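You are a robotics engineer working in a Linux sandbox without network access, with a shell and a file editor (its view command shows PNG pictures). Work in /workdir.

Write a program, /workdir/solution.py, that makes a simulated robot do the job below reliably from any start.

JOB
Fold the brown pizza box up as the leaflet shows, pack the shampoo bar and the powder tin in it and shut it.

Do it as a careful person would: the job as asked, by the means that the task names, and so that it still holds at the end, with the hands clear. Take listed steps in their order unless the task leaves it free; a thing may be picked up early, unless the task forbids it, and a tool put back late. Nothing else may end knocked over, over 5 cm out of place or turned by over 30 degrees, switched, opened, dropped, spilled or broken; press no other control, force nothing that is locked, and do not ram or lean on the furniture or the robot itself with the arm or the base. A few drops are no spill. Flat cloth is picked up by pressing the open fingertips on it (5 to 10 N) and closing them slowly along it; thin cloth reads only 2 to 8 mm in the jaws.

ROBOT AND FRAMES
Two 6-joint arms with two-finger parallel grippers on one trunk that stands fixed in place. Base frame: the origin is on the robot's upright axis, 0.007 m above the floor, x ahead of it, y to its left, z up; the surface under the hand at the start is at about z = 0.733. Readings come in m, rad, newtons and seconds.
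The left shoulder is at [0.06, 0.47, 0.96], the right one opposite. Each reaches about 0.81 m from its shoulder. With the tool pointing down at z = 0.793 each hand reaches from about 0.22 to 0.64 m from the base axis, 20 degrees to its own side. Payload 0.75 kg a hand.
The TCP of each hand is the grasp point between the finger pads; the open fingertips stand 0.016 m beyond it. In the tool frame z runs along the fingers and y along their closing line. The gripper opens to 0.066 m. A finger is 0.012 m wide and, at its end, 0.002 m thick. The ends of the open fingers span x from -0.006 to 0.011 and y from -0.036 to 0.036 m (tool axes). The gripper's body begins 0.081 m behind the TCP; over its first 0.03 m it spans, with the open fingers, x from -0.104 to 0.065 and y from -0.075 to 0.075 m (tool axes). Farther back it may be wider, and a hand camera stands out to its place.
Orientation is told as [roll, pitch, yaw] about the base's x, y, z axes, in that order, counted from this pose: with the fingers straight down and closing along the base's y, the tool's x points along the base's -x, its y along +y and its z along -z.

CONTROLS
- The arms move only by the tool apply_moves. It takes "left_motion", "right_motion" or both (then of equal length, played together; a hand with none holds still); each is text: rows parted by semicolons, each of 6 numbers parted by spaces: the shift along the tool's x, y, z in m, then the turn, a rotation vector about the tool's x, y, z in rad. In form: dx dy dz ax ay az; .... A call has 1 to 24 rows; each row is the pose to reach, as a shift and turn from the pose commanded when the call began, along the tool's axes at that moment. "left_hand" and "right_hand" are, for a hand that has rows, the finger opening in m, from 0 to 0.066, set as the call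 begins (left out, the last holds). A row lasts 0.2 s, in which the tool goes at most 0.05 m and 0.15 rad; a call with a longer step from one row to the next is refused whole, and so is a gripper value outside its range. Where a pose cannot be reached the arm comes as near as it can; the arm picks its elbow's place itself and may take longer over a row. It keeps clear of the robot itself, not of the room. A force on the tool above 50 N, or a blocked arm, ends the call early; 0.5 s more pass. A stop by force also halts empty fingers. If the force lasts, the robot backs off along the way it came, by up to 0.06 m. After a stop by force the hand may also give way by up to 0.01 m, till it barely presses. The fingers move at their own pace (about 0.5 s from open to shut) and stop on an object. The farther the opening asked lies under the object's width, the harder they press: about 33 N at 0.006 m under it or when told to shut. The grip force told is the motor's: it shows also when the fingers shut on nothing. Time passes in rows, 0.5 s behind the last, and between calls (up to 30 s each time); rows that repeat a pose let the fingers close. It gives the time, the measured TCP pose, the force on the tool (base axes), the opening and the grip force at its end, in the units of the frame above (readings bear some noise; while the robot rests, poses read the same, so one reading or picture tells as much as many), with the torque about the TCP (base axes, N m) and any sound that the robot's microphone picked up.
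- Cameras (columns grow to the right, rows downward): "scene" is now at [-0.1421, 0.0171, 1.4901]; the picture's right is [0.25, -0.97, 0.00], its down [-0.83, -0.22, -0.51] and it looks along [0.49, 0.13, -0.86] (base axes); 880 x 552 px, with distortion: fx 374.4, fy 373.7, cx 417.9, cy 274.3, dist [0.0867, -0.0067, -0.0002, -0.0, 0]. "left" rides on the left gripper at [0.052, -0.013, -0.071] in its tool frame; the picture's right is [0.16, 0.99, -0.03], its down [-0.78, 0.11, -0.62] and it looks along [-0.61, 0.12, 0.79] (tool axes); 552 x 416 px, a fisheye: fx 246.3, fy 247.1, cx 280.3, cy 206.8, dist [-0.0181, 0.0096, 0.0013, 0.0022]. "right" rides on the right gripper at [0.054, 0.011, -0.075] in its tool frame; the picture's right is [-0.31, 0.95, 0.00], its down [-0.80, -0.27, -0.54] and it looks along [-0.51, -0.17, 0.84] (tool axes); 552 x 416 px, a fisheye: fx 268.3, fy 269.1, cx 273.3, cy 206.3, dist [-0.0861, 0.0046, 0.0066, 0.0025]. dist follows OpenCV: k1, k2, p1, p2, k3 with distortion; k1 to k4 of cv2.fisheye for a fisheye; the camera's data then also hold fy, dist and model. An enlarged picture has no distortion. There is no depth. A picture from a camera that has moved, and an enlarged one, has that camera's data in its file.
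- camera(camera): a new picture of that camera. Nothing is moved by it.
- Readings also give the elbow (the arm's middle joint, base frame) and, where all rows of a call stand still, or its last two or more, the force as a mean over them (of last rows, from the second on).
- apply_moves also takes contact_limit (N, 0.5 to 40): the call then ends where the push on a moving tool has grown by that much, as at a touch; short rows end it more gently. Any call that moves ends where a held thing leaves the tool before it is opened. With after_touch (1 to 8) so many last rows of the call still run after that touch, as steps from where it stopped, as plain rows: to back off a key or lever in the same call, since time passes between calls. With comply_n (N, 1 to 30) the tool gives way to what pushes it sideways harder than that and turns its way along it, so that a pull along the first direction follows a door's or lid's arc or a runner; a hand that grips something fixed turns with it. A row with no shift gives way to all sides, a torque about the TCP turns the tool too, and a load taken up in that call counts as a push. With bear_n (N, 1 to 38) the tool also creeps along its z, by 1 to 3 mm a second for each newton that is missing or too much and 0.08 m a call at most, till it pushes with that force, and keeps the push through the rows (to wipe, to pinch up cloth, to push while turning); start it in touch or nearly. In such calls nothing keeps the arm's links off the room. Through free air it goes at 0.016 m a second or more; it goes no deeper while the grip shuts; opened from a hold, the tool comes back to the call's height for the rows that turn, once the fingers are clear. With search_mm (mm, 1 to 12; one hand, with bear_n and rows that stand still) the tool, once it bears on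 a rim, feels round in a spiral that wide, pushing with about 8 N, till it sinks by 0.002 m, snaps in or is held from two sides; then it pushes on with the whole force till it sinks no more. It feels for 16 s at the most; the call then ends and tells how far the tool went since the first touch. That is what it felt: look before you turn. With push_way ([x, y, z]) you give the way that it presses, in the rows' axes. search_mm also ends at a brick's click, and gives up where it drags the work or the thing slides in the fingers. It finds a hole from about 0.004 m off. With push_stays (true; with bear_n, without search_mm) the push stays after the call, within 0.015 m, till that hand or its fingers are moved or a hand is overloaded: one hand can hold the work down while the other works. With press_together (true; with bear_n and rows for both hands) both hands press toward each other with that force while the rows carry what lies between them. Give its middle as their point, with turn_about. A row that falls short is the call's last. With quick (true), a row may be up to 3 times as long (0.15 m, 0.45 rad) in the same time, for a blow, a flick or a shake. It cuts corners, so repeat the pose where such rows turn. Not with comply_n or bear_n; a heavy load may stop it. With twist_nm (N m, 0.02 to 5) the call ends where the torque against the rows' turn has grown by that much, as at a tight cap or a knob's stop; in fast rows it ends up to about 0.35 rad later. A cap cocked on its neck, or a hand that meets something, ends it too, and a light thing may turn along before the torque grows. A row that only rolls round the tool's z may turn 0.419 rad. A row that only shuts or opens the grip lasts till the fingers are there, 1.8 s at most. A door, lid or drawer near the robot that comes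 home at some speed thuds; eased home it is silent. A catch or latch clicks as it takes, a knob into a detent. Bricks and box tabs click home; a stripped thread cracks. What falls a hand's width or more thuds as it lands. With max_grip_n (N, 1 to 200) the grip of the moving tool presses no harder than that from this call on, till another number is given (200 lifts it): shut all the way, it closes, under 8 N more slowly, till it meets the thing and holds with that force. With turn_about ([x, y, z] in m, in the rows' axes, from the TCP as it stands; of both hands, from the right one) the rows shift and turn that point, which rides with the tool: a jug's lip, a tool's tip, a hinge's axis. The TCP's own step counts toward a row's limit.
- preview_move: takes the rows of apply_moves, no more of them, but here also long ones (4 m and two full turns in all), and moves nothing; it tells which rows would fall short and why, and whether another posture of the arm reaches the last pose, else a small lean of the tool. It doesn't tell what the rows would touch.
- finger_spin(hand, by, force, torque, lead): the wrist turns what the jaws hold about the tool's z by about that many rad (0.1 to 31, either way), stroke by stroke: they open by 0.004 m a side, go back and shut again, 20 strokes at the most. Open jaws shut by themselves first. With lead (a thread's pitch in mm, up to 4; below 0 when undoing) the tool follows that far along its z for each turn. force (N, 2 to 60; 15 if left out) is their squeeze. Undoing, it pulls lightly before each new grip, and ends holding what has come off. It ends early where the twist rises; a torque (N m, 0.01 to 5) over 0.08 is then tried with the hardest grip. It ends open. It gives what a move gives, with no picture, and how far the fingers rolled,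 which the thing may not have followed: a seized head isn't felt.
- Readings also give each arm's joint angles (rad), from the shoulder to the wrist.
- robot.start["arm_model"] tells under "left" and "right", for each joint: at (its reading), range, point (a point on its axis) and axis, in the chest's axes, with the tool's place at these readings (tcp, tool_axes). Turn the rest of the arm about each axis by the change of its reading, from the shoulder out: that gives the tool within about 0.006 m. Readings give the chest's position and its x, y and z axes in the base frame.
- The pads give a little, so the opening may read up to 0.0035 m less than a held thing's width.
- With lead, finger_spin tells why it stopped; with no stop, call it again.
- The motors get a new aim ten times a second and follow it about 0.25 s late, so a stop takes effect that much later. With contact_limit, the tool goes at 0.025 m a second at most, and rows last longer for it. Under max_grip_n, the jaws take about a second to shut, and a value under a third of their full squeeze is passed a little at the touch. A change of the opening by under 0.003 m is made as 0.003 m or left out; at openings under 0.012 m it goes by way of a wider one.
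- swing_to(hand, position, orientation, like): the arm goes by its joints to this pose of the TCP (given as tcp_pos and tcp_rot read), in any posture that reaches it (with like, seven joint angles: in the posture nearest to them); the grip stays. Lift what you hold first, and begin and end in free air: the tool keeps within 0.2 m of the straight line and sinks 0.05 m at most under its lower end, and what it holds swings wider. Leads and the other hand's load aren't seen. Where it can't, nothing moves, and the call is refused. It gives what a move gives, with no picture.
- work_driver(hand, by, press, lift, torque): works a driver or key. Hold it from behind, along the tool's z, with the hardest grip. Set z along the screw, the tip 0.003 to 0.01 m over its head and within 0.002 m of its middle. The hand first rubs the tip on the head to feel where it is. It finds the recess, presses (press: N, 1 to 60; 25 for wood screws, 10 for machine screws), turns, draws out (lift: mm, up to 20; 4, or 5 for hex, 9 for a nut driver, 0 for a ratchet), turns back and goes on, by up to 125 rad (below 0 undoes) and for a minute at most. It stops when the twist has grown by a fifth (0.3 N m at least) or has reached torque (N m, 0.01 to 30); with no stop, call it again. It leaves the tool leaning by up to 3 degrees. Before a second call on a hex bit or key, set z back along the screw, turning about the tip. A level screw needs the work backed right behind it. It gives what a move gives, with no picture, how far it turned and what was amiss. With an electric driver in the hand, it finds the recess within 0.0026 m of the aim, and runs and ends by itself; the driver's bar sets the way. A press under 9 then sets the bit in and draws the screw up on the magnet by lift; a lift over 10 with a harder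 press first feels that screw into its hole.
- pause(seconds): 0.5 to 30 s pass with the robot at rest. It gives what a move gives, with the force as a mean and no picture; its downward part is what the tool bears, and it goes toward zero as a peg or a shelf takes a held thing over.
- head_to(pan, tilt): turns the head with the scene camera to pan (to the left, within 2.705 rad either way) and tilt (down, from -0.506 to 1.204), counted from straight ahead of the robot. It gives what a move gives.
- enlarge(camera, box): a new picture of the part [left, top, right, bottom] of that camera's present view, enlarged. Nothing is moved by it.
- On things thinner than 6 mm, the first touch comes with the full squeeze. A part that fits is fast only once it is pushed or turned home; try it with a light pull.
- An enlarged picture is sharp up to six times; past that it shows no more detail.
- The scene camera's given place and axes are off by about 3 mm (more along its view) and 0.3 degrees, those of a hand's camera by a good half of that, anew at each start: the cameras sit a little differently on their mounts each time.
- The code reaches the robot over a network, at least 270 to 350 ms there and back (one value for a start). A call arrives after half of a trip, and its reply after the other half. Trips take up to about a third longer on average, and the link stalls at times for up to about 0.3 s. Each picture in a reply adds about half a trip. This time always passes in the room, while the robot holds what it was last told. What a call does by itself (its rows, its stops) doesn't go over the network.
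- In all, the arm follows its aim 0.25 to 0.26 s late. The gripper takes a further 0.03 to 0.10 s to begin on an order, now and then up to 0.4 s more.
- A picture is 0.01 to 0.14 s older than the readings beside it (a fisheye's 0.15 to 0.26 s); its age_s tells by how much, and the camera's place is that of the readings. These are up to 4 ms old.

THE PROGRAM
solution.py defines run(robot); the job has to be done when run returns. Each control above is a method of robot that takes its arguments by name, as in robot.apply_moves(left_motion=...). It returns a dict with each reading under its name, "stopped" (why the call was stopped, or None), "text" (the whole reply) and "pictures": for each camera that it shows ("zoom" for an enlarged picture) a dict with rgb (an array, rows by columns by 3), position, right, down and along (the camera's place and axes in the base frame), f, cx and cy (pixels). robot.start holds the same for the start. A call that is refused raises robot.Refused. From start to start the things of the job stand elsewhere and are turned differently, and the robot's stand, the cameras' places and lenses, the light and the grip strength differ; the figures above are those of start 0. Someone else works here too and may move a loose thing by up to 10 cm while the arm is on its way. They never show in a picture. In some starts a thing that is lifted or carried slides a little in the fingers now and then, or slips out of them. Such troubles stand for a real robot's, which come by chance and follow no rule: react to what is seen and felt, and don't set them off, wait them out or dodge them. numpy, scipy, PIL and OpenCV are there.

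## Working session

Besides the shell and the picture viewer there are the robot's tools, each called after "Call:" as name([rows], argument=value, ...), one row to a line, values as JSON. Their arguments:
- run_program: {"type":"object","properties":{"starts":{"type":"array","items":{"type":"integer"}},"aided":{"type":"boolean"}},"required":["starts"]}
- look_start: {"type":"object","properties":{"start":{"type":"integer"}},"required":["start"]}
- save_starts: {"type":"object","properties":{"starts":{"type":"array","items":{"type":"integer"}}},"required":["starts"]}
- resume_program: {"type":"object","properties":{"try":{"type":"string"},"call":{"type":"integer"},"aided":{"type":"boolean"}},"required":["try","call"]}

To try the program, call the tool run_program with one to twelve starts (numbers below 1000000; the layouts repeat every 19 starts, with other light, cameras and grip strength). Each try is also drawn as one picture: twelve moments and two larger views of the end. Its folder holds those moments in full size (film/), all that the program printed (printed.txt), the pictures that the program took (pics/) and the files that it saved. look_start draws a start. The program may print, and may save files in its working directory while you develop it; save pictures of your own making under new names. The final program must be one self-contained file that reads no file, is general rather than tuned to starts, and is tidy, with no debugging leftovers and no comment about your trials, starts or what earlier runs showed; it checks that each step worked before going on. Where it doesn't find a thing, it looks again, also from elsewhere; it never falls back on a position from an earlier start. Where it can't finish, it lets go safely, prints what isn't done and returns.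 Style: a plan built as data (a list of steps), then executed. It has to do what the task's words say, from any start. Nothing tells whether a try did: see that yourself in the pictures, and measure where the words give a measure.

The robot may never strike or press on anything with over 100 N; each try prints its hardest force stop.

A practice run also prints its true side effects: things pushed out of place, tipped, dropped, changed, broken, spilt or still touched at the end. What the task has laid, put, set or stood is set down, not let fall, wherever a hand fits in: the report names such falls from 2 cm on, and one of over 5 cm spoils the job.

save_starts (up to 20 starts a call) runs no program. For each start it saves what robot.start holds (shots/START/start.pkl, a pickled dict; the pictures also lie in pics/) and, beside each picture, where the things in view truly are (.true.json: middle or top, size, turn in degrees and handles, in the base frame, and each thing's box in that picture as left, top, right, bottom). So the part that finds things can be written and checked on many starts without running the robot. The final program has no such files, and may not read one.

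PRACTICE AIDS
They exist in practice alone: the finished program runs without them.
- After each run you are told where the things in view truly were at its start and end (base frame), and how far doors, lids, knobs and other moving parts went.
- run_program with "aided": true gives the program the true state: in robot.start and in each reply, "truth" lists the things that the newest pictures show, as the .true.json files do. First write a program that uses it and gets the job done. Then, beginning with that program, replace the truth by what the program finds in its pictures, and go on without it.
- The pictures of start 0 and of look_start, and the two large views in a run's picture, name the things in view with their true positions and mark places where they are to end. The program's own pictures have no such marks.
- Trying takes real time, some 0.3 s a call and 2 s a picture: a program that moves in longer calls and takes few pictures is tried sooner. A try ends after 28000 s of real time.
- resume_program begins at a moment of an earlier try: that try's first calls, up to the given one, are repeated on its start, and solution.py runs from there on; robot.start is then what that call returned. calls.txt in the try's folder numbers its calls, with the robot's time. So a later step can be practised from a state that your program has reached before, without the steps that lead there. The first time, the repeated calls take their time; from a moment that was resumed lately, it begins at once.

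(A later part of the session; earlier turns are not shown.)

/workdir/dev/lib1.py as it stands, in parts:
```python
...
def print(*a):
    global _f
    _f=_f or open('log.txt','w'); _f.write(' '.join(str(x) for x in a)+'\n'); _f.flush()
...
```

```bash
cd /workdir && for e in 12 14 17 18 20 21 23 26 28 29 31; do echo "#### e$e"; cat dev/e$e.py; done
```

```text
#### e12
def run(robot):
    b=begin(robot); P=b.P; h='right'; l='left'; K=ALL[:4]+ALL[6:9]
    hold(b,h,(0,-5),tool(0,-22,90),15); b.setbox()
    def low(y,z,w,lean=42):
        R=tool(0,lean,0); return P(*(np.array([-10,y,z])-R[:,1]*w/2)),b.B@R
    w=34
    swing(b,l,*low(190,50,w),grip=w/1000)
    b.mv(l,*low(190,8,w)); b.mv(l,*low(186,1,w),F=(0,0,-2),n=3); b.mv(l,*low(166,1,w),step=.004); b.st(l,'under',K)
    b.mv(l,*low(*chain(15,18,32,3),w),F=(0,0,0),step=.006); b.st(l,15,K)
    for f,T,s in((28,22,30),(45,22,26),(65,22,25),(80,22,26),(90,25,27),(90,45,28),(90,60,29),(90,75,30),(90,90,30),(90,105,30)):
        b.mv(l,*low(*chain(f,T,s),w,50),step=.008); b.st(l,(f,T),K)
        if T in(25,60,90,105): b.zoom(b.sc,P(0,50,40),73)
#### e14
def run(robot):
    b=begin(robot); P=b.P; h='right'; l='left'; K=ALL[:4]+ALL[6:9]
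    def low(y,z,lean=42): return P(-25,y,z),b.B@tool(-10,lean,0)
    swing(b,l,*low(165,90),grip=0.0)
    b.mv(l,*low(150,55))
    for f,T,s in((45,20,26),(65,22,25),(80,22,26),(90,25,27),(90,45,28),(90,60,29),(90,75,30),(90,90,30),(90,105,30),(90,118,30)):
        a=np.radians(f+T)
        b.mv(l,*low(*chain(f,T,s),50 if T<50 else 40),step=.008,F=b.B@[0,-np.sin(a),np.cos(a)]*(1.5 if T<30 else 3)); b.st(l,(f,T),K)
        if T in(25,60,90,118): b.zoom(b.sc,P(0,50,40),73)
#### e17
def run(robot):
    b=begin(robot); P=b.P; h='right'; l='left'; K=ALL[:4]+ALL[6:9]; b.setbox()
    def low(y,z): return P(-55,y,z),lean(122,40,0)
    b.mv(l,P(-25,44,54),F=(0,0,-2),n=3)
    b.mv(l,*low(44,53),F=(0,0,-3),n=3); b.st(l,'ease',K)
    at=lambda sx,x,z:(P(sx*(81.5+x),-40,z),b.B@tool(0,-25,-90))
    b.mv(h,grip=.05,F=(0,0,0),n=4); b.st(h,'open',K); b.mv(h,*at(1,5,75))
    b.mv(h,*at(-1,5,75)); b.mv(h,*at(-1,5,14)); b.mv(h,*at(-1,0,14),grip=0,max_grip_n=20,n=7); b.mv(h,F=(0,0,-8),max_grip_n=200,grip=0,n=3); b.st(h,'gripped',K)
    b.mv(l,*low(44,59),F=(0,0,-2),n=3); b.st(l,'lift',K)
    b.mv(l,*low(44,46),F=(0,0,-3),n=5); b.st(l,'press',K)
    b.mv(h,grip=.05,F=(0,0,0),n=4); b.mv(h,*at(-1,5,75)); b.st(h,'up',K); b.setbox()
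    at=lambda y,z,l=0:(P(45,y,z),b.B@tool(10,l,0))
    b.mv(h,P(45,-40,80)); swing(b,h,*at(10,80,-10),grip=.04); b.mv(h,*at(65,68)); b.st(h,'over',K)
    b.mv(h,*at(65,30),step=.008); b.st(h,'down',K)
    b.mv(l,b.aim[l][0]+[0,0,.03],F=(0,0,0),step=.01);b.mv(l,b.aim[l][0]+[-.05,.12,.04]); b.st(l,'off',K)
    b.mv(h,*at(68,22),grip=.026,n=4); b.st(h,'in',K)
    b.zoom(b.sc,P(0,50,40),73)
    b.mv(h,*at(71,16),grip=.018,n=4); b.st(h,'in',K)
    b.mv(h,*at(73,14),grip=.0,max_grip_n=15,n=6); b.st(h,'shut',K)
    b.mv(h,*at(73,14),grip=.0,max_grip_n=200,n=4); b.st(h,'shut',K)
    b.mv(h,*at(71,14),grip=.02,n=4); b.st(h,'open',K)
    b.zoom(b.sc,P(0,50,40),73)
#### e18
def run(robot):
    b=begin(robot); P=b.P; h='right'; l='left'; K=ALL[:4]+ALL[6:9]; b.setbox()
    at=lambda y,z,l=0:(P(45,y,z),b.B@tool(10,l,0))
    b.mv(h,*at(66,14),grip=.03,n=4); b.st(h,'open',K)
    b.mv(h,*at(66,7),grip=.03,F=(0,0,-3),n=4); b.st(h,'low',K)
    for i in range(3):
        b.mv(h,*at(70,7),grip=.0,F=(0,0,0),max_grip_n=200,n=4); b.st(h,'shut',K)
        b.mv(h,*at(72,8),grip=.0,n=4); b.st(h,'shut',K)
        w=b.last['right_gripper_width']
        b.mv(h,*at(72,7),grip=w+.004,n=4); b.st(h,'open',K)
    b.zoom(b.sc,P(0,50,40),73)
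#### e20
def run(robot):
    b=begin(robot); P=b.P; h='right'; l='left'; K=ALL[:2]+ALL[6:9]; b.setbox()
    at=lambda y,z,l=0:(P(45,y,z),b.B@tool(10,l,0))
    for N in (10,200):
        b.mv(h,*at(73,26),grip=.016,n=3); b.mv(h,grip=0,max_grip_n=N,n=5); b.st(h,'shut',K)
        b.mv(h,*at(73,16),F=(0,0,-min(N,22)*1.2),n=6); b.st(h,N,K); print({k:v for k,v in b.last.items() if not k.startswith(('left','right','text','truth','pict','chest'))})
    b.mv(h,grip=.04,F=(0,0,0),max_grip_n=200,n=3); b.mv(h,*at(73,75)); b.st(h,'up',K); b.setbox(); K=ALL[4:6]+ALL[9:11]
    at=lambda y,z,l=0:(P(0,y,z),b.B@tool(0,l,-90))
    b.mv(h,P(0,-60,90))
    swing(b,h,*at(-120,75,-15),grip=.066); b.mv(h,*at(-120,9,-15)); b.mv(h,*at(-86,9,-15),step=.008); b.mv(h,*at(-86,2,-15),F=(0,0,-15),n=4); b.st(h,'pin',K); b.setbox()
    o=np.array([0,-76.6,1.5]); r=np.array([-20,78,25])-o
    def tip(a,d=0): return P(*(o+Rx(a)@(r+[0,d,0]))),lean(115,45+a/5)
    swing(b,l,tip(0,25)[0]+[0,0,.04],tip(0)[1],grip=0.); b.mv(l,*tip(0,15)); b.mv(l,*tip(0),F=b.B@[0,-4,-1],n=4); b.st(l,'touch',K)
    def both(a0,a1):
        A=np.linspace(a0,a1,int(abs(a1-a0)/3)+1)
        b.play({l:[tip(a) for a in A],h:[at(-86,2+a/30,-min(42,15+a*.6)) for a in A]},F={l:b.B@Rx(a1)@[0,-4,0]}); b.st(l,a1,K)
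    for a in(0,18,36,54): both(a,a+18)
    b.zoom(b.sc,P(0,-60,60),120)
    both(72,36); both(36,0)
    b.mv(l,*tip(0,25),F=(0,0,0),n=3); b.mv(h,F=(0,0,0),n=3); b.mv(h,*at(-86,8,-20),grip=0,n=4); b.mv(h,*at(-86,90,-10)); b.st(h,'off',K)
    b.zoom(b.sc,P(0,-100,60),120)
#### e21
def run(robot):
    b=begin(robot); P=b.P; h='right'; l='left'; b.setbox(); K=ALL[4:6]+ALL[9:11]
    at=lambda y,z,l=0:(P(0,y,z),b.B@tool(0,l,-90))
    o=np.array([0,-76.6,1.5]); r=np.array([-10,78,25])-o
    def tip(a,d=0): return P(*(o+Rx(a)@(r+[0,d,0]))),lean(115,45+a/5)
    swing(b,l,tip(0,25)[0]+[0,0,.04],tip(0)[1],grip=0.); b.mv(l,*tip(0,15)); b.mv(l,*tip(0,4),n=3)
    swing(b,h,*at(-120,75,-15),grip=.066); b.mv(h,*at(-120,9,-15)); b.mv(h,*at(-84,9,-10),step=.008); b.mv(h,*at(-84,2,-10),F=(0,0,-15),n=4); b.st(h,'pin',K); b.setbox()
    b.mv(l,*tip(0,3),F=b.B@[0,-4,0],n=4); b.st(l,'touch',K)
    def both(a0,a1):
        A=np.linspace(a0,a1,int(abs(a1-a0)/3)+1)
        b.play({l:[tip(a,3) for a in A],h:[at(-84,2+a/30,-min(42,10+a*.6)) for a in A]},F={l:b.B@Rx(a1)@[0,-4,0]}); b.st(l,a1,K)
    for a in(0,18,36,54): both(a,a+18)
    b.zoom(b.sc,P(0,-60,60),120)
    b.mv(h,*at(-82,8,-42),F=(0,0,0),n=4)
    for a0,a1 in((72,48),(48,24),(24,0)):
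        A=np.linspace(a0,a1,9)
        b.play({l:[tip(a,3) for a in A],h:[at(-76-a/12,8,-a*42/72) for a in A]},F={l:b.B@Rx(a1)@[0,-1.5,0]}); b.st(l,a1,K)
    b.mv(h,*at(-76,90,0)); b.mv(l,*tip(0,25),F=(0,0,0),n=3); b.st(h,'off',K)
    b.zoom(b.sc,P(0,-100,60),120)
#### e23
def run(robot):
    b=begin(robot); P=b.P; h='right'; l='left'; b.setbox(); K=ALL[9:]
    b.cmd[h]=b.pose(h); swing(b,h,P(30,-330,200),tool(0,-50,-90))
    b.mv(l,b.aim[l][0]+[-.02,.05,0],F=(0,0,0),step=.008); b.mv(l,grip=.04,n=3); b.mv(l,b.aim[l][0]+[0,0,.06]); b.setbox()
    for c,az,xy in(((.433,.139),73,(32,-18)),((.422,.228),90,(-30,14))):
        p=np.array([*c,.755]); swing(b,l,p+[0,0,.07],lean(az,25),grip=.066); b.mv(l,p,step=.015); b.mv(l,grip=0,max_grip_n=15,n=6); b.mv(l,p+[0,0,.07]); b.st(l,'got')
        b.mv(l,P(*xy,80),lean(90,25)); b.mv(l,P(*xy,10),step=.015); b.mv(l,F=(0,0,-2),n=2); b.mv(l,grip=.058,max_grip_n=200,n=3); b.st(l,'put'); b.mv(l,P(*xy,80)); b.setbox()
    at=lambda z:(P(-81.5,35,z),b.B@tool(0,35,-90))
    swing(b,l,*at(75),grip=.03); b.mv(l,*at(32)); b.mv(l,grip=0,F=(0,0,-6),n=4); b.st(l,'held',K); b.setbox()
    b.zoom(b.sc,P(0,-50,50),120)
    def lidf(t):
        bw=min(t,88); R,o=place('lid',{'back wall':bw,'lid':t-bw}); return b.B@R,P(*o)
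    def fork(t,w,tau):
        R,o=lidf(t); g=np.interp(t,[0,60,118,150],[70,70,22,-10]); Q=lidf(max(t,60))[0]
        y=np.array([np.cos(np.radians(tau)),0,np.sin(np.radians(tau))]); a=np.cos(np.radians(g))*np.array([y[2],0,-y[0]])+[0,-np.sin(np.radians(g)),0]
        return o+R@[0,-.2677,0]+Q@(np.array([45,32,-1.5-5.5*np.sin(np.radians(g))])+y*w/2)/1000,Q@frame(-a,y)
    p,R=fork(20,50,0); swing(b,h,p+[0,-.04,.05],R,grip=.05); b.mv(h,p+[0,-.04,0]); b.mv(h,p)
    for t0,t1 in((20,60),(60,90),(90,118)):
        b.play({h:[fork(t,50,np.interp(t,[60,118],[0,12])) for t in np.linspace(t0,t1,12)]}); b.st(h,t1,K)
    b.zoom(b.sc,P(0,-50,80),120)
    b.mv(l,grip=.03,F=(0,0,0),n=3); b.mv(l,*at(70)); b.st(l,'off',K); b.setbox()
    def wing(t,w):
        R,o=lidf(t); w=np.radians(w); return o+R@np.array([-77-22*np.cos(w)-3,-215,22*np.sin(w)])/1000,lean(150,45)
    p,R=wing(118,60); b.mv(l,P(-130,35,90),grip=0.); swing(b,l,p+[-.03,0,0],R); b.mv(l,p+[-.006,0,0],n=3); b.st(l,'near',K)
    b.play({l:[wing(118,50+50*x) for x in np.linspace(0,1,10)],h:[fork(118,50-12*x,12+26*x) for x in np.linspace(0,1,10)]},{h:.038},{l:b.B@[2,0,0],h:b.B@[-2,0,0]}); b.st(l,'squeeze',K); b.st(h)
    b.zoom(b.sc,P(0,-30,80),100)
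    for t0,t1 in((118,128),(128,138),(138,152)):
        T=np.linspace(t0,t1,6); b.play({l:[wing(t,100) for t in T],h:[fork(t,38,38) for t in T]}); b.st(l,t1,K)
    b.zoom(b.sc,P(0,0,60),100)
    b.mv(l,b.aim[l][0]+[-.04,0,.01],F=(0,0,0)); b.st(l,'off',K)
#### e26
def run(robot):
    b=begin(robot); P=b.P; h='right'; l='left'; b.setbox(); K=['left side','left back ear']
    hold(b,'left',(0,162),tool(0,0,-90)@Ry(-36))
    at=lambda y,z,w:(P(*(np.array([81.5,y,1.5])+Ry(15)@[4-w/2,0,z])),b.B@tool(15,0,-90))
    swing(b,h,*at(-115,75,26),grip=.026)
    for N in (5,10,200):
        b.mv(h,*at(-115,75,26),grip=.032,max_grip_n=200,n=3); b.mv(h,*at(-115,25,16)); b.mv(h,*at(-110,25,32),n=2); b.mv(h,*at(-62,25,32),step=.006); b.st(h,'swept',K)
        b.mv(h,*at(-48,25,42),grip=.042,n=5); b.st(h,'over',K)
        b.mv(h,*at(-48,25,34),grip=0,max_grip_n=N,n=8); b.st(h,N,K)
        w=b.last['right_gripper_width']*1000
        b.mv(h,*at(-48,25,w+4),grip=0,max_grip_n=N,n=24); b.st(h,N,K)
        b.mv(h,*at(-48,25,38),grip=.05,max_grip_n=200,n=3); b.mv(h,*at(-110,25,26)); b.st(h,'rest',K); b.setbox()
#### e28
def run(robot):
    b=begin(robot); P=b.P; h='right'; l='left'; b.setbox(); K=ALL[9:]
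    for n,g,a in(('right lid wing',(-104,-228),(-.17,-.98)),('left lid wing',(104,-228),(.3,-.95)),('lid flap',(0,-286),(0,-1))):
        b.setbox(); A=angles(b); b0=A['back wall']; g=np.array(g); a=np.array(a)
        G=lambda bw,w,out=0:grasp(b,n,dict(A,**{'back wall':bw,n:w}),g+a*out,a,1)
        R=G(max(b0,38),0)[1]
        swing(b,h,G(b0,0,50)[0]+[0,0,.04],R,grip=.05); b.mv(h,G(b0,0,50)[0]); b.mv(h,G(b0,0)[0],step=.015); b.mv(h,*G(max(b0,38),0),grip=0,max_grip_n=15,n=7); b.st(h,n,K)
        up=90 if 'right' in n else 65 if 'left' in n else 42; top=118 if 'wing' in n else 100
        b.play({h:[G(x,0) for x in np.linspace(max(b0,38),up,12)]})
        if 'wing' in n:
            b.play({h:[G(up,x) for x in np.linspace(0,118,22)]}); b.st(h,'bent',K)
            b.play({h:[G(up+(45-up)*x,118-58*x) for x in np.linspace(0,1,14)]})
            b.mv(h,grip=.03,max_grip_n=200,n=3); b.mv(h,*G(45,60,110)); b.st(h,'off',K)
        else: return
        b.setbox(); A=angles(b); b0,w0=(A['back wall'],A[n]) if A[n]>9 else (36,59)
        o=np.array([*HINGE[n][1],0.]); u=np.array([*HINGE[n][2],0.]); N=np.array([0,0,1.]); e=np.array([0,-1.,0])
        def edge(bw,psi,out=0):
            R,t=place('lid',dict(A,**{'back wall':bw})); c,s=np.cos(np.radians(psi)),np.sin(np.radians(psi)); y=c*u+s*N; back=s*u-c*N
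            return P(*(R@(o+y*19+e*(out+215)-1.5*back)+t)),b.B@R@frame(-(e*.946+back*.326),y)
        b.mv(h,edge(b0,w0,105)[0],edge(max(b0,42),w0)[1],grip=.066); b.mv(h,edge(b0,w0)[0],step=.015); b.st(h,'in',K)
        b.mv(h,*edge(b0+8,w0),grip=.05,n=3); b.mv(h,grip=0,max_grip_n=12,n=6); b.st(h,'gripped',K); b.zoom(b.sc,P(0,-170,110),100)
        b.play({h:[edge(x,w0) for x in np.linspace(b0+8,70,6)]})
        for w1 in (90,120,145,162):
            b.play({h:[edge(70,x) for x in np.linspace(w0,w1,8)]}); b.st(h,w1,K); w0=w1
        b.zoom(b.sc,P(0,-140,120),100)
        b.play({h:[edge(70-25*x,162-67*x) for x in np.linspace(0,1,20)]}); b.mv(h,grip=.066,max_grip_n=200,n=3); b.mv(h,*edge(42,95,110)); b.st(h,'rest',K)
#### e29
def run(robot):
    b=begin(robot); P=b.P; h='right'; l='left'; b.setbox(); K=ALL[9:]
    n='lid flap'; g=np.array([0,-286]); a=np.array([0,-1]); A=angles(b)
    G=lambda bw,w,out=0:grasp(b,n,dict(A,**{'back wall':bw,n:w}),g+a*out,a,1)
    b.play({h:[G(38-18*x,120*x) for x in np.linspace(0,1,20)]}); b.st(h,'bent',K)
    b.play({h:[G(20+15*x,120-58*x) for x in np.linspace(0,1,10)]})
    b.mv(h,grip=.066,max_grip_n=200,n=3); b.mv(h,*G(35,62,40)); b.st(h,'off',K)
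    b.setbox(); A=angles(b); b0=A['back wall']
    o=np.array([*HINGE[n][1],0.]); u=np.array([*HINGE[n][2],0.]); N=np.array([0,0,1.]); e=np.array([0,-1.,0])
    def fork(bw,psi,w,out=0,D=28):
        R,t=place('lid',dict(A,**{'back wall':bw})); c,s=np.cos(np.radians(psi)),np.sin(np.radians(psi)); y=c*u+s*N; back=s*u-c*N
        return P(*(R@(o-D*u-1.5*N+y*w/2+back*out)+t)),b.B@R@frame(-back,y)
    b.mv(h,b.aim[h][0]+[0,-.07,0]); b.mv(h,*fork(b0,65,66,70)); b.mv(h,fork(b0,60,66,8)[0]-[0,0,.005],fork(b0,60,66)[1]); b.st(h,'in',K); b.zoom(b.sc,P(0,-170,110),100)
    b.play({h:[fork(b0+(70-b0)*x,60-25*x,66) for x in np.linspace(0,1,8)]}); b.st(h,'up',K)
    for psi,w in((42,54),(52,44),(65,32),(75,22)):
        b.mv(h,*fork(70,psi,w),grip=w/1000,n=3); b.st(h,(psi,w),K)
    b.mv(h,*fork(70,82,8),grip=0,max_grip_n=12,n=8); b.st(h,'flat',K)
    b.zoom(b.sc,P(0,-100,140),100)
    b.mv(h,*fork(70,75,60),grip=.06,max_grip_n=200,n=3); b.st(h,'open',K)
#### e31
def run(robot):
    b=begin(robot); P=b.P; h='right'; l='left'; b.setbox(); K=ALL[9:]
    b.mv(h,b.aim[h][0]+[0,-.07,0.02])
    def lid(t,n='lid',f=0): bw=min(t,90); return place(n,{'back wall':bw,'lid':t-bw,'lid flap':f})
    def push(t,out=0,d=95):
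        R,o=lid(t)
        return P(*(o+R@[0,-124.6-d,-1.5-np.interp(t,[60,100,180],[5,3,1])-out])),b.B@tool(0,-np.interp(t,[50,180],[80,10]),90)
    p,R=push(36,10); swing(b,h,p+[0,-.1,.02],R,grip=.06); b.mv(h,p+[0,-.07,0]); b.mv(h,p)
    b.play({h:[push(t) for t in np.linspace(34,152,24)]}); b.st(h,152,K)
    b.play({h:[push(t) for t in np.linspace(152,75,16)]}); b.st(h,'free',K); b.setbox()
    b.zoom(b.sc,P(0,-40,90),110)
    A=angles(b); t0=max(100,A['back wall']+A['lid'])
    def straddle(t,out=0,w=60):
        R,o=lid(t); a=np.array([0,-80,35.]); D=np.arange(20,70,.1); C=o+(R@np.array([0*D,-124.6-D,0*D-2.5])).T
        c=C[np.argmin(abs(np.linalg.norm(C-a,axis=1)-w))]; y=unit(c-a); z=np.array([0,y[2],-y[1]])
        return P(*((a+c)/2-z*out)),b.B@frame(z,y)
    p,R=straddle(125,0); swing(b,h,p+[0,-.07,.01],R,grip=.06); b.mv(h,p+[0,-.04,0]); b.mv(h,p,step=.008); b.st(h,'straddle',K)
    b.play({h:[straddle(t) for t in np.linspace(125,155,8)]}); b.st(h,155,K)
    b.mv(l,F=(0,0,0),n=3); b.mv(l,P(0,80,58)); b.mv(l,P(0,120,65)); b.mv(l,P(0,115,120),b.B@tool(0,55,-90)); b.st(l,'off',K); b.setbox()
    def tuck(t,f,s=20):
        R,o=lid(t,'lid flap',f); return P(*(o+R@[0,-267.7-s,-3.5])),b.B@tool(0,55,-90)
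    b.mv(l,*tuck(155,25)); b.st(l,'near',K)
    b.play({l:[tuck(155,f) for f in np.linspace(25,85,6)]},F={l:b.B@[0,-2,-1]}); b.st(l,85,K)
    b.play({l:[tuck(155,f) for f in np.linspace(85,108,4)],h:[straddle(155)]*4},F={l:b.B@[0,-4,-1],h:b.B@[0,3,0]}); b.st(l,108,K)
    b.zoom(b.sc,P(0,0,60),100)
    for t0,t1 in((155,161),(161,165),(165,169)):
        T=np.linspace(t0,t1,4); b.play({l:[tuck(t,108) for t in T],h:[straddle(t) for t in T]}); b.st(l,t1,K)
    b.play({l:b.line(b.aim[l],(P(0,90,66),b.aim[l][1]),.006),h:[straddle(169)]},F={l:(0,0,0),h:(0,0,-2)}); b.st(l,'back',K)
    b.mv(l,P(0,90,100)); b.mv(l,P(0,50,90)); b.mv(l,P(0,52,54),step=.006); b.mv(l,F=(0,0,-8),n=4); b.st(l,'press',K)
    b.mv(h,*straddle(169,60),F=(0,0,0)); b.note(robot.pause(seconds=10)); b.st(l,'held',K)
    b.mv(l,F=(0,0,0),n=3); b.mv(l,P(0,55,130),step=.008); b.st(l,'up',K)
    b.zoom(b.sc,P(0,0,60),100); b.note(robot.pause(seconds=30)); b.cam('scene'); b.st(h,'later',K)
```

```bash
cd /workdir && cat dev/dry.py dev/e2.py dev/e9.py dev/e10.py dev/e11.py dev/e27.py dev/lay.py mont.py; ls runs
```

```text
import sys,builtins,os
sys.path.insert(0,'/workdir'); os.makedirs('/tmp/dry',exist_ok=True)
G={}; exec(open('/workdir/solution.py').read(),G); globals().update({k:v for k,v in G.items() if k not in('print','__builtins__')}); os.chdir('/tmp/dry')
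LO=np.array([-3.054,-1.815,.035,-3.054,-1.83,-3.054]);HI=np.array([3.054,1.2217,3.106,3.054,2.199,3.054])
BOX=np.array([[[-33,-78,-112],[33,78,-81]],[[38,-26,-88],[66,26,-60]],[[-104,-22,-150],[-40,22,-105]],[[-33,-40,-200],[33,40,-112]]])/1000
g=np.stack(np.meshgrid(*[np.linspace(0,1,5)]*3),-1).reshape(-1,3); PTS=np.concatenate([a+(c-a)*g for a,c in BOX])
class Fake:
    def __init__(s):
        st=pickle.loads(STATE); s.c=dict(st['cmd']); s.T=list(st['T'].values()); s.w={h:.066 for h in H}; s.n=0
        if os.environ.get('C'): v=eval(os.environ['C']); st['T']['box']['centre'][:2]=v[:2]; st['T']['box']['yaw']=180+v[2]
        s.pic=pickle.load(open('/workdir/shots/4/start.pkl','rb'))['pictures']; s.start=s.out()
    def out(s):
        r=dict(stopped=None,text='time_s',time_s=s.n,truth=s.T,pictures=dict(s.pic,zoom=s.pic['scene'])); s.n+=1
        for h in H:
            p,R=fk(h,ik(h,*s.c[h])+SAG); r.update({h+'_tcp_pos':p,h+'_tcp_rot':Rot.from_matrix(R@R0).as_euler('xyz'),h+'_contact_force':[0,0,0],h+'_moment':[0,0,0],h+'_gripper_width':s.w[h],h+'_gripper_force':0})
        return r
    def check(s,h):
        p,R=s.c[h]; q=ik(h,p,R); X=PTS@R.T+p; o=s.c[H[h=='left']]; Y=(X-o[0])@o[1]
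        m=dict(joint=min((q-LO).min(),(HI-q).min())/10,table=X[:,2].min()-.745,plate=np.maximum(X[:,0]-.175,X[:,2]-.833).min(),hand=min(np.linalg.norm(np.maximum(0,np.maximum(a-Y,Y-c)),axis=1).min() for a,c in BOX))
        bad={k:round(v,3) for k,v in m.items() if v<.012}
        if bad and getattr(s,'said',None)!=s.n: s.said=s.n; print('call',s.n,h,bad,q.round(2))
    def apply_moves(s,**k):
        for h in H:
            if h+'_hand' in k: s.w[h]=k[h+'_hand']
            if h+'_motion' in k:
                p,R=s.c[h]
                for r in k[h+'_motion'].split(';'):
                    r=np.array(r.split(),float); n=(p+R@r[:3],R@rv(r[3:]))
                    if np.linalg.norm(n[0]-s.c[h][0])>.05 or np.linalg.norm(rlog(n[1].T@s.c[h][1]))>.15: print('call',s.n,'LONG ROW')
                    s.c[h]=n; s.check(h)
        return s.out()
    def swing_to(s,hand,position,orientation,like): s.c[hand]=(np.array(position),Rot.from_euler('xyz',orientation).as_matrix()@R0); s.check(hand); return s.out()
    def __getattr__(s,n):
        if n=='said': raise AttributeError
        return lambda **k:s.out()
run(Fake()); print('dry ok')
def run(robot):
    b=Bot(robot); sc=robot.start['pictures']['scene']; rng=np.random.default_rng(1); log=[]
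    c=np.array(b.T['box']['centre'])
    def rec(h,tag,pic=None):
        log.append(dict(h=h,tag=tag,cmd=b.cmd[h],r={k:v for k,v in b.last.items() if k not in('pictures','truth')},pic=pic))
        t=b.last['text'].split('head pan')[1].split('\n')[1:]
        if t: print(t)
    park={'left':[0.3,0.45,1.05],'right':[0.3,-0.55,1.05]}
    for h in H: rec(h,'start')
    for h in H: b.go(h,park[h],R0); rec(h,'park')
    z=[b.zoom(sc,c+[0,-0.06,0],130)]
    for h in H:
        b.go(h,[0.36,-0.1*SG[h],1.0],R0); rec(h,'big'); n=0
        while n<16:
            p=c+[rng.uniform(-.03,.1),rng.uniform(-.1,.12),rng.uniform(.07,.16)]
            R=Rx(SG[h]*rng.uniform(-5,40))@Ry(rng.uniform(-25,15))@Rz(-SG[h]*rng.uniform(-90,90))@R0
            q=ik(h,p,R)
            if q is None or q[2]<0.7 or q[4]<0.35 or abs(q[5])>2.7: continue
            path=b.line(b.cmd[h],(p,R)); qs=[ik(h,*x) for x in path]
            if any(x is None or x[4]<0.3 or abs(x[5])>2.9 for x in qs): continue
            n+=1
            b.go(h,p,R); rec(h,'big'); b.go(h); rec(h,'rest',b.cam(h))
            if n%2==0:
                d=unit(rng.normal(size=3))
                for k in (1,2,4,8,7,5,0):
                    b.go(h,p+0.003*k*d); rec(h,'small')
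        b.go(h,[0.36,-0.1*SG[h],1.0],R0); rec(h,'big'); b.go(h,park[h],R0)
    pickle.dump((log,z,b.T),open('log.pkl','wb'))
def run(robot):
    b=Bot2(robot,OFF4); b.setbox(); P=b.P; h='right'
    swing(b,'left',np.array([.3,.3,.98]),R0)
    swing(b,h,P(0,0,80),b.B@tool(0,0,90))
    drag(b,h,(0,0),(.05,-.02),5)
    ratchet(b,h,(81.5,0),(1,0),48.1,-1,'left side',48)
    ratchet(b,h,(-81.5,0),(-1,0),48.1,1,'right side',48)
    swing(b,h,P(0,-100,90),b.B@tool(0,0,90))
    hold(b,'left',(0,162),tool(0,0,-90)@Ry(-36))
    for sx,sy in((1,-1),(-1,-1),(-1,1),(1,1)): ear(b,h,sx,sy,tool(-6,-12,-90))
    b.zoom(b.sc,P(0,0,30),110)
    release(b,'left')
    swing(b,h,P(0,-100,150),b.B@tool(0,0,90))
    b.zoom(b.sc,P(0,0,30),110)
def run(robot):
    b=Bot2(robot,OFF4); b.sc=b.cam('scene'); b.setbox(); P=b.P; h='right'; K=['left side']
    at=lambda x,z,l:(P(81.5+x,0,z),b.B@tool(-l,0,90))
    swing(b,h,*at(8,75,0)); print(b.last['text'][:200]); b.mv(h,*at(8,70,0),grip=.05,n=3); b.st(h,'hover');b.mv(h,*at(8,10,0)); b.st(h,'down')
    for wait in (0,30,90):
        b.mv(h,*at(0,10,0),grip=0,n=5)
        b.mv(h,*at(-5.5,8,40),turn=.05); b.st(h,'bent',K)
        for _ in range(wait//30): robot.pause(seconds=30)
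        b.mv(h,*at(0,10,0)); b.mv(h,grip=.05,n=4); b.st(h,wait,K); b.setbox()
    b.mv(h,*at(8,75,0))
    swing(b,h,P(0,-100,90),b.B@tool(0,0,90))
    hold(b,'left',(0,160),tool(0,36,-90))
    ear(b,h,1,-1,90)
    b.zoom(b.sc,P(0,0,30),110)
    ear(b,h,1,1,-90)
    release(b,'left')
    swing(b,h,P(0,-100,150),b.B@tool(0,0,90))
    b.zoom(b.sc,P(0,0,30),110)
def run(robot):
    b=Bot2(robot,OFF4); b.sc=b.cam('scene'); b.setbox(); P=b.P; h='right'; l='left'; K=ALL[:4]+ALL[6:9]
    swing(b,l,P(-30,260,110),b.B@tool(0,50,0))
    ratchet(b,h,(0,131.4),(0,1),45.6,1,'inner wall',0,gap=2,cycles=1); b.setbox()
    hold(b,h,(0,-25),tool(0,-20,90),15); b.setbox()
    def low(y,z,w,lean=50):
        R=tool(0,lean,0); return P(*(np.array([-10,y,z])-R[:,1]*w/2)),b.B@R
    swing(b,l,*low(190,50,66),grip=.066)
    b.mv(l,*low(190,8,66)); b.mv(l,*low(186,1,66),F=(0,0,-2),n=3); b.mv(l,*low(169,1,66),step=.004); b.st(l,'under',K)
    b.zoom(b.sc,P(0,100,30),73)
    b.mv(l,*low(*chain(15,18,36,3),66),F=(0,0,0),step=.006); b.st(l,15,K)
    for f,T,w in((28,22,66),(40,26,66),(52,30,66),(62,36,66),(70,50,66),(70,50,0),(78,70,0),(85,90,0),(88,100,0)):
        b.mv(l,*low(*chain(f,T),w,55),step=.008,grip=w/1000); b.st(l,(f,T),K)
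        if f in(40,78,88): b.zoom(b.sc,P(0,80,40),73)
def run(robot):
    b=begin(robot); P=b.P; h='right'; l='left'; b.setbox(); K=ALL[9:]
    b.mv(l,b.aim[l][0]+[0,0,.04]); b.mv(h,b.aim[h][0]+[0,-.1,.1]); b.setbox()
    at=lambda z:(P(-81.5,35,z),b.B@tool(0,35,-90))
    swing(b,l,*at(75),grip=.04); b.mv(l,*at(30)); b.mv(l,grip=0,n=4)
    b.B=np.eye(3); b.c[:2]=.385,-.13; b.mv(l,*at(30),step=.008,turn=.03); b.mv(l,grip=.04,n=3); b.mv(l,*at(80)); b.setbox()
    at=lambda z,y=66:(P(0,y,z),b.B@tool(0,50,-90))
    swing(b,l,*at(80),grip=.066); b.mv(l,*at(51),step=.01); b.mv(l,F=(0,0,-12),n=4); b.st(l,'held',K)
    b.mv(l,F=(0,0,-18),n=3); b.st(l,'moved',K); b.setbox()
    for n,g,a in(('right lid wing',(-104,-228),(-.17,-.98)),('left lid wing',(104,-228),(.3,-.95)),('lid flap',(-15,-286),(-.3,-.95))):
        b.setbox(); A=angles(b); b0=A['back wall']; g=np.array(g); a=np.array(a)
        G=lambda bw,w,out=0:grasp(b,n,dict(A,**{'back wall':bw,n:w}),g+a*out,a,1)
        R=G(max(b0,38),0)[1]
        swing(b,h,G(b0,0,50)[0]+[0,0,.04],R,grip=.05); b.mv(h,G(b0,0,50)[0]); b.mv(h,G(b0,0)[0],step=.015); b.mv(h,*G(max(b0,38),0),grip=0,max_grip_n=15,n=7); b.st(h,n,K)
        up=90 if 'wing' in n else 55
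        b.play({h:[G(x,0) for x in np.linspace(max(b0,38),up,12)]})
        b.play({h:[G(up,x) for x in np.linspace(0,118,22)]}); b.st(h,'bent',K)
        b.play({h:[G(up+(45-up)*x,118-58*x) for x in np.linspace(0,1,14)]})
        b.mv(h,grip=.03,max_grip_n=200,n=3); b.mv(h,*G(45,60,95 if 'wing' in n else 45)); b.st(h,'off',K)
        b.setbox(); A=angles(b); b0=A['back wall']
        o=np.array([*HINGE[n][1],0.]); u=np.array([*HINGE[n][2],0.]); N=np.array([0,0,1.]); e=np.array([0,-1.,0])
        def fork(bw,psi,w,out=0,under=0,D=30):
            R,t=place('lid',dict(A,**{'back wall':bw})); c,s=np.cos(np.radians(psi)),np.sin(np.radians(psi)); y=c*u+s*N; back=s*u-c*N
            p=o-D*u-(1.5+under)*N+y*w/2+e*out
            if 'wing' in n: p=p+e*225+5.5*back; back=e*.946+back*.326
            return P(*(R@p+t)),b.B@R@frame(-back,y)
        b1=max(b0,50) if 'wing' in n else 78
        if 'wing' in n: b.mv(h,fork(b0,28,66,95,12)[0],fork(b1,28,66)[1],grip=.066)
        else: b.mv(h,fork(b0,28,66,75,-40)[0],grip=.066); b.mv(h,fork(b0,28,66,65,8)[0],fork(b1,28,66)[1])
        p,R=fork(b0,28,66,0,10); Q=fork(b1,28,66)[1]
        b.mv(h,p+(Q-R)[:,1]*.033,Q,step=.015); b.st(h,'in',K); b.zoom(b.sc,P(0,-170,110),100)
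        b.play({h:[(fork(x,28,66)[0]+(fork(max(x,b1),28,66)[1]-fork(x,28,66)[1])[:,1]*.033,fork(max(x,b1),28,66)[1]) for x in np.linspace(b0,80,10)]}); b.st(h,'up',K)
        for psi,w in((38,54),(50,44),(65,32),(70,22),(70,13)):
            b.mv(h,*fork(80,psi,w),grip=w/1000,n=3); b.st(h,(psi,w),K)
        b.zoom(b.sc,P(0,-100,140),100)
        b.mv(h,*fork(80,70,60),grip=.06,n=3)
        b.play({h:[fork(x,70,60) for x in np.linspace(80,50,6)]}); b.mv(h,fork(38,70,60,0,8)[0]); b.mv(h,fork(38,70,60,100,8)[0]); b.st(h,'rest',K)
import sys; sys.path.insert(0,'dev')
from lib0 import *
import json
ims=[]
for i in range(19):
    T={}
    for c in ('scene','left','right'):
        for t in json.load(open(f'shots/{i}/pics/000_{c}.true.json'))['things']: T[t['name']]=t
    if i==0: print(list(T))
    s=pickle.load(open(f'shots/{i}/start.pkl','rb')); m=s['pictures']['scene']; z=T['brown pizza box']['centre'][2]
    k=300
    Y,X=np.meshgrid(0.55-np.arange(int(1.33*k))/k,0.85-np.arange(int(.8*k))/k)
    u=project(m,np.stack([X,Y,0*X+z],-1)).astype('f'); im=cv2.remap(m['rgb'][...,::-1].copy(),u[...,0],u[...,1],cv2.INTER_LINEAR)
    px=lambda p:(int((0.55-p[1])*k),int((0.85-p[0])*k))
    for h in H:
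        for r in(.59,.76): cv2.circle(im,px(SH[h]),int(r*k),(255,0,0) if h=='left' else (0,0,255),1)
    for n,t in T.items():
        if 'size' in t and 'yaw' in t and (n=='brown pizza box' or 'pizza' not in n):
            c=np.array(t['centre']);R=Rz(t['yaw']);S=np.array(t['size'])/2
            cv2.polylines(im,[np.array([px(c+R@(S*[a,b,0])) for a,b in((1,1),(1,-1),(-1,-1),(-1,1))])],True,(0,255,255),1)
    cv2.putText(im,str(i),(3,15),0,.6,(0,255,0),2); ims.append(im)
ims.append(0*im)
cv2.imwrite('v/a.jpg',np.vstack([np.hstack(ims[j:j+4]) for j in range(0,20,4)]))
import sys,glob
from PIL import Image,ImageDraw
# mont.py out cols width files...
out,cols,w=sys.argv[1],int(sys.argv[2]),int(sys.argv[3]); fs=sys.argv[4:]
ims=[Image.open(f).convert('RGB') for f in fs]; ims=[i.resize((w,int(i.height*w/i.width)),Image.LANCZOS) for i in ims]
h=max(i.height for i in ims); W=Image.new('RGB',(cols*w,h*((len(ims)+cols-1)//cols)))
for k,i in enumerate(ims):
    ImageDraw.Draw(i).text((3,3),fs[k].split('/')[-1][:-4],fill=(255,255,0)); W.paste(i,(k%cols*w,k//cols*h))
W.save(out)
002_start6
003_start6
004_start4
005_start4
006_start4
007_start4
008_start4
009_start4
010_start4
011_start4
012_start4
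013_start4
014_start4
015_start4
016_start4
017_start4
018_start4
019_start4
020_start4
021_start4
022_start4
023_start4
024_start4
025_start4
026_start4
027_start4
028_start4
029_start4
030_start4
031_start4
032_start4
033_start4
034_start4
035_start4
036_start4
037_start4
038_start4
039_start4
040_start4
041_start4
```

View /workdir/start0/pics/000_scene.png

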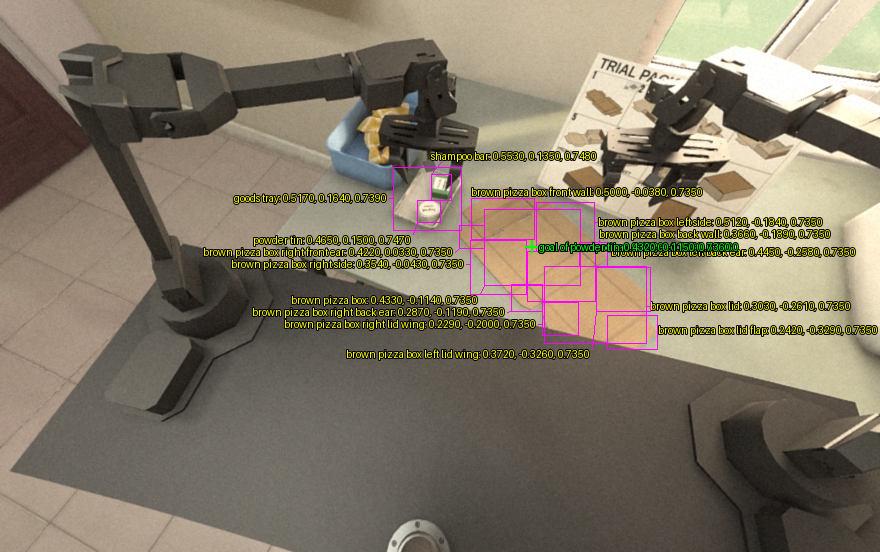

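```bash
cd /workdir && python dev/lay.py && python - <<'P'
import json,pickle
T=json.load(open('shots/4/pics/000_scene.true.json'))['things']
for t in T: print(t)
s=pickle.load(open('shots/4/start.pkl','rb')); print(s.keys()); print({k:v for k,v in s['pictures']['left'].items() if k!='rgb'})
P
tail -5 runs/041_start4/calls.txt | cut -c1-200; ls runs/041_start4
```

```text
['brown pizza box', 'shampoo bar', 'brown pizza box inside', 'powder tin', 'brown pizza box back wall', 'brown pizza box lid', 'brown pizza box left back ear', 'brown pizza box right front ear', 'brown pizza box right back ear', 'brown pizza box left lid wing', 'brown pizza box right lid wing', 'brown pizza box right side', 'brown pizza box left side', 'brown pizza box lid flap', 'goods tray', 'brown pizza box front wall']
{'name': 'brown pizza box', 'centre': [0.344, -0.149, 0.746], 'size': [0.163, 0.153, 0.003], 'yaw': 175.0, 'tilt': 0, 'foot_top_z': [0.745, 0.748], 'box': [504, 201, 579, 271]}
{'name': 'shampoo bar', 'centre': [0.433, 0.139, 0.759], 'size': [0.077, 0.052, 0.02], 'yaw': 73.0, 'tilt': 0, 'foot_top_z': [0.749, 0.769], 'box': [424, 170, 457, 198]}
{'name': 'brown pizza box inside', 'top': [0.344, -0.151, 0.748], 'size': [0.136, 0.116], 'yaw': 175.0}
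{'name': 'powder tin', 'centre': [0.422, 0.228, 0.759], 'size': [0.052, 0.052, 0.02], 'yaw': 35.0, 'tilt': 0, 'foot_top_z': [0.749, 0.769], 'box': [399, 171, 418, 190]}
{'name': 'brown pizza box right side', 'centre': [0.239, -0.14, 0.746], 'moves': 'turns', 'axis': [0.09, 1.0, 0.0], 'pivot': [0.263, -0.142, 0.746], 'now': -0.0, 'shut_open': [90.0, 0.0], 'box': [501, 253, 566, 283]}
{'name': 'brown pizza box front wall', 'centre': [0.353, -0.049, 0.746], 'moves': 'turns', 'axis': [1.0, -0.09, 0.0], 'pivot': [0.351, -0.073, 0.746], 'now': -0.0, 'shut_open': [90.0, 0.0], 'box': [486, 196, 520, 253]}
{'name': 'brown pizza box inner wall', 'centre': [0.358, 0.005, 0.746], 'handles': [[0.36, 0.021, 0.746]], 'moves': 'turns', 'axis': [1.0, -0.09, 0.0], 'pivot': [0.356, -0.018, 0.746], 'now': 0.0, 'shut_open': [90.0, 0.0], 'box': [467, 194, 499, 246]}
{'name': 'brown pizza box back wall', 'centre': [0.335, -0.25, 0.746], 'moves': 'turns', 'axis': [-1.0, 0.09, 0.0], 'pivot': [0.337, -0.226, 0.746], 'now': -0.0, 'shut_open': [90.0, 0.0], 'box': [567, 217, 598, 277]}
{'name': 'brown pizza box right front ear', 'centre': [0.248, -0.038, 0.746], 'handles': [[0.255, -0.015, 0.746]], 'moves': 'turns', 'axis': [1.0, -0.09, 0.0], 'pivot': [0.245, -0.067, 0.746], 'now': -0.0, 'shut_open': [90.0, 0.0], 'box': [479, 247, 506, 269]}
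{'name': 'brown pizza box wall top', 'centre': [0.356, -0.022, 0.746], 'moves': 'turns', 'axis': [1.0, -0.09, 0.0], 'pivot': [0.355, -0.025, 0.746], 'now': -0.0, 'shut_open': [90.0, 0.0], 'box': [484, 197, 502, 247]}
{'name': 'brown pizza box left side', 'centre': [0.449, -0.159, 0.746], 'moves': 'turns', 'axis': [-0.09, -1.0, 0.0], 'pivot': [0.425, -0.157, 0.746], 'now': -0.0, 'shut_open': [90.0, 0.0], 'box': [521, 187, 581, 217]}
{'name': 'brown pizza box right back ear', 'centre': [0.23, -0.24, 0.746], 'handles': [[0.232, -0.26, 0.746]], 'moves': 'turns', 'axis': [-1.0, 0.09, 0.0], 'pivot': [0.232, -0.213, 0.746], 'now': 0.0, 'shut_open': [90.0, 0.0], 'box': [563, 272, 590, 288]}
{'name': 'brown pizza box left front ear', 'centre': [0.458, -0.057, 0.746], 'handles': [[0.451, -0.033, 0.746]], 'moves': 'turns', 'axis': [1.0, -0.09, 0.0], 'pivot': [0.457, -0.086, 0.746], 'now': -0.0, 'shut_open': [90.0, 0.0], 'box': [499, 185, 525, 202]}
{'name': 'brown pizza box left back ear', 'centre': [0.44, -0.259, 0.746], 'handles': [[0.429, -0.278, 0.746]], 'moves': 'turns', 'axis': [-1.0, 0.09, 0.0], 'pivot': [0.443, -0.232, 0.746], 'now': 0.0, 'shut_open': [90.0, 0.0], 'box': [577, 202, 601, 222]}
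{'name': 'goods tray', 'centre': [0.444, 0.186, 0.751], 'size': [0.118, 0.192, 0.011], 'yaw': 0.0, 'tilt': 0, 'foot_top_z': [0.745, 0.756], 'box': [388, 157, 463, 203]}
{'name': 'brown pizza box lid', 'centre': [0.326, -0.345, 0.746], 'moves': 'turns', 'axis': [-1.0, 0.09, 0.0], 'pivot': [0.333, -0.273, 0.746], 'now': 0.0, 'shut_open': [90.0, 0.0], 'box': [588, 223, 659, 294]}
dict_keys(['stopped', 'text', 'time_s', 'left_tcp_pos', 'left_tcp_rot', 'left_contact_force', 'left_moment', 'left_gripper_width', 'left_gripper_force', 'left_joint angles', 'left_elbow', 'right_tcp_pos', 'right_tcp_rot', 'right_contact_force', 'right_moment', 'right_gripper_width', 'right_gripper_force', 'right_joint angles', 'right_elbow', 'chest position', 'chest axes', 'head pan, tilt', 'pictures', 'arm_model'])
{'position': array([0.2316, 0.0613, 1.1237]), 'right': array([-0.2852,  0.9576,  0.0378]), 'down': array([0.7512, 0.1989, 0.6294]), 'along': array([ 0.5953,  0.2079, -0.7761]), 'f': 261.0, 'cx': 268.2, 'cy': 196.1, 'fy': 261.7, 'dist': array([-0.0168,  0.0125,  0.0061,  0.0026]), 'model': 'fisheye', 'age_s': 0.18}
398 908.2 s apply_moves
399 911.1 s apply_moves
400 911.4 s enlarge
401 942.5 s pause
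402 942.8 s camera
calls.txt
film
film.png
log.txt
pics
printed.txt
rec.pkl
solution.py
state.pkl
```

View /workdir/v/a.jpg

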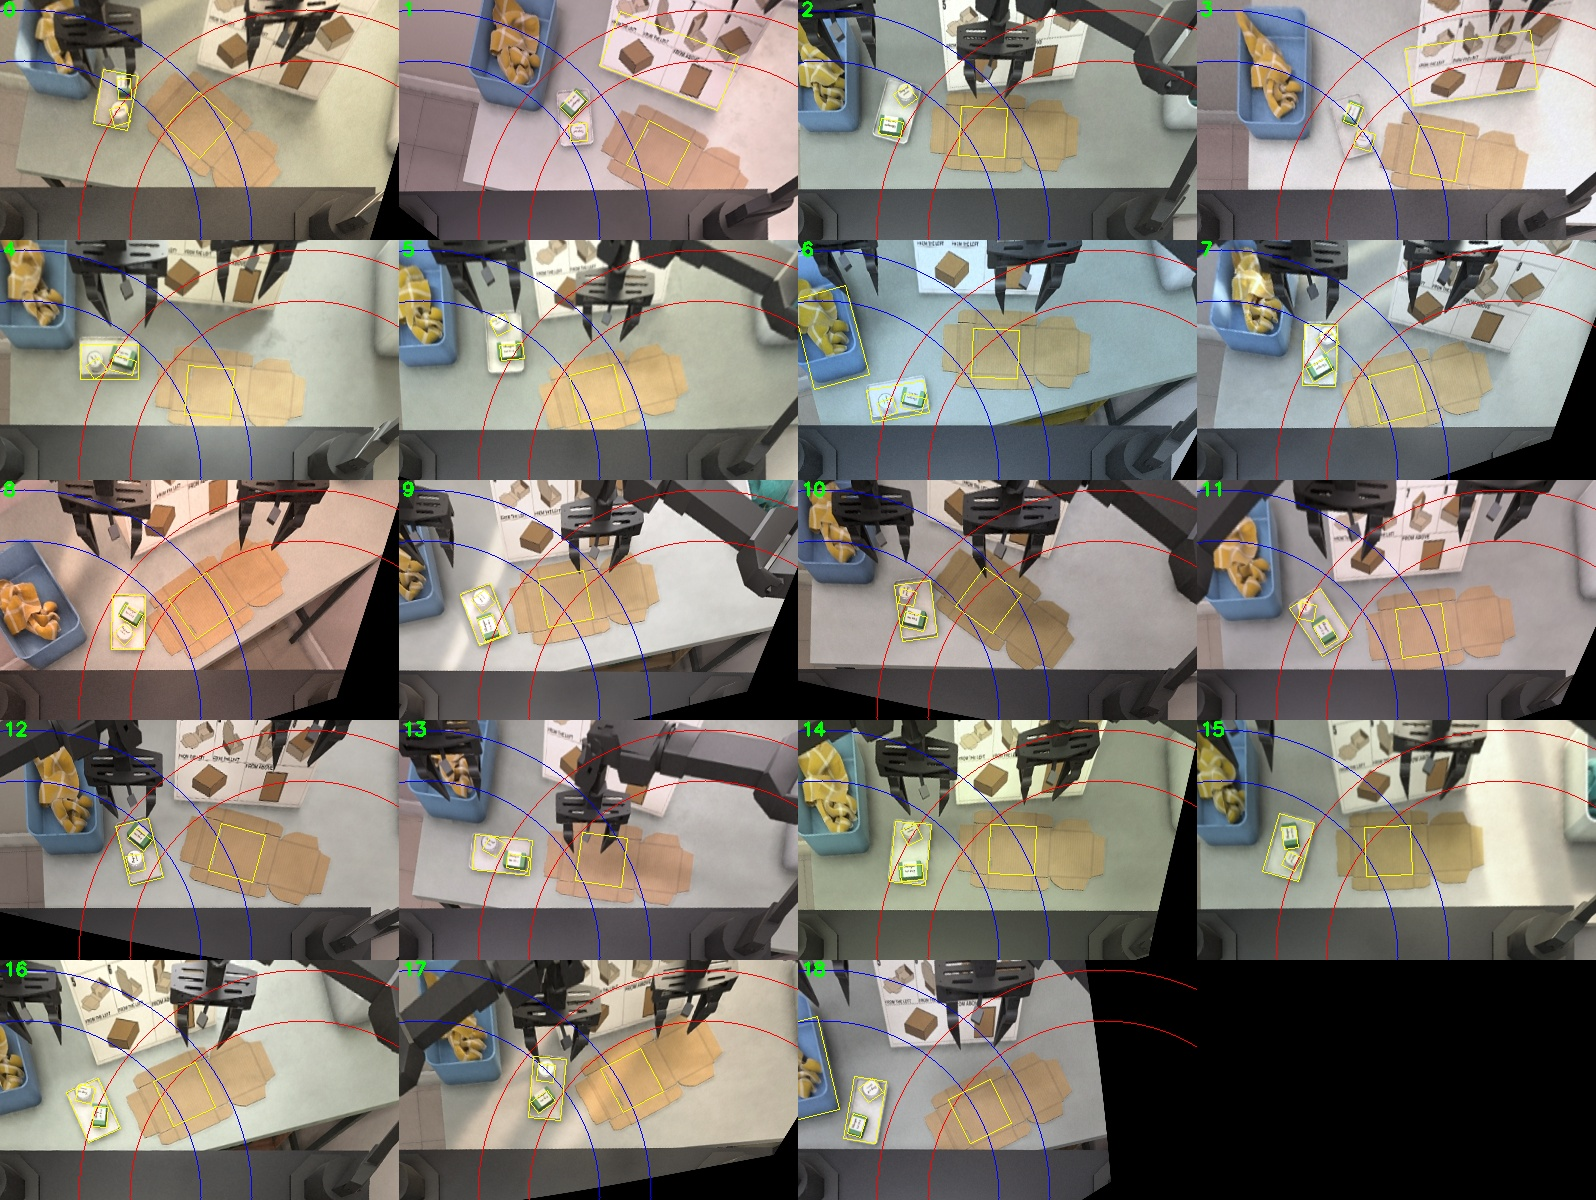

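```bash
cd /workdir && ls runs/016_start4/pics runs/027_start4/pics runs/041_start4/pics | head -60; python mont.py v/a.jpg 2 880 $(ls runs/016_start4/pics/*zoom.png | tail -2) $(ls runs/027_start4/pics/*zoom.png | tail -1) $(ls runs/041_start4/pics/*zoom.png | tail -3)
```

```text
runs/016_start4/pics:
143_zoom.json
143_zoom.png
144_scene.json
144_scene.png
187_zoom.json
187_zoom.png
203_zoom.json
203_zoom.png

runs/027_start4/pics:
316_scene.json
316_scene.png
340_zoom.json
340_zoom.png
347_zoom.json
347_zoom.png

runs/041_start4/pics:
434_scene.json
434_scene.png
442_zoom.json
442_zoom.png
455_zoom.json
455_zoom.png
469_zoom.json
469_zoom.png
472_scene.json
472_scene.png
```

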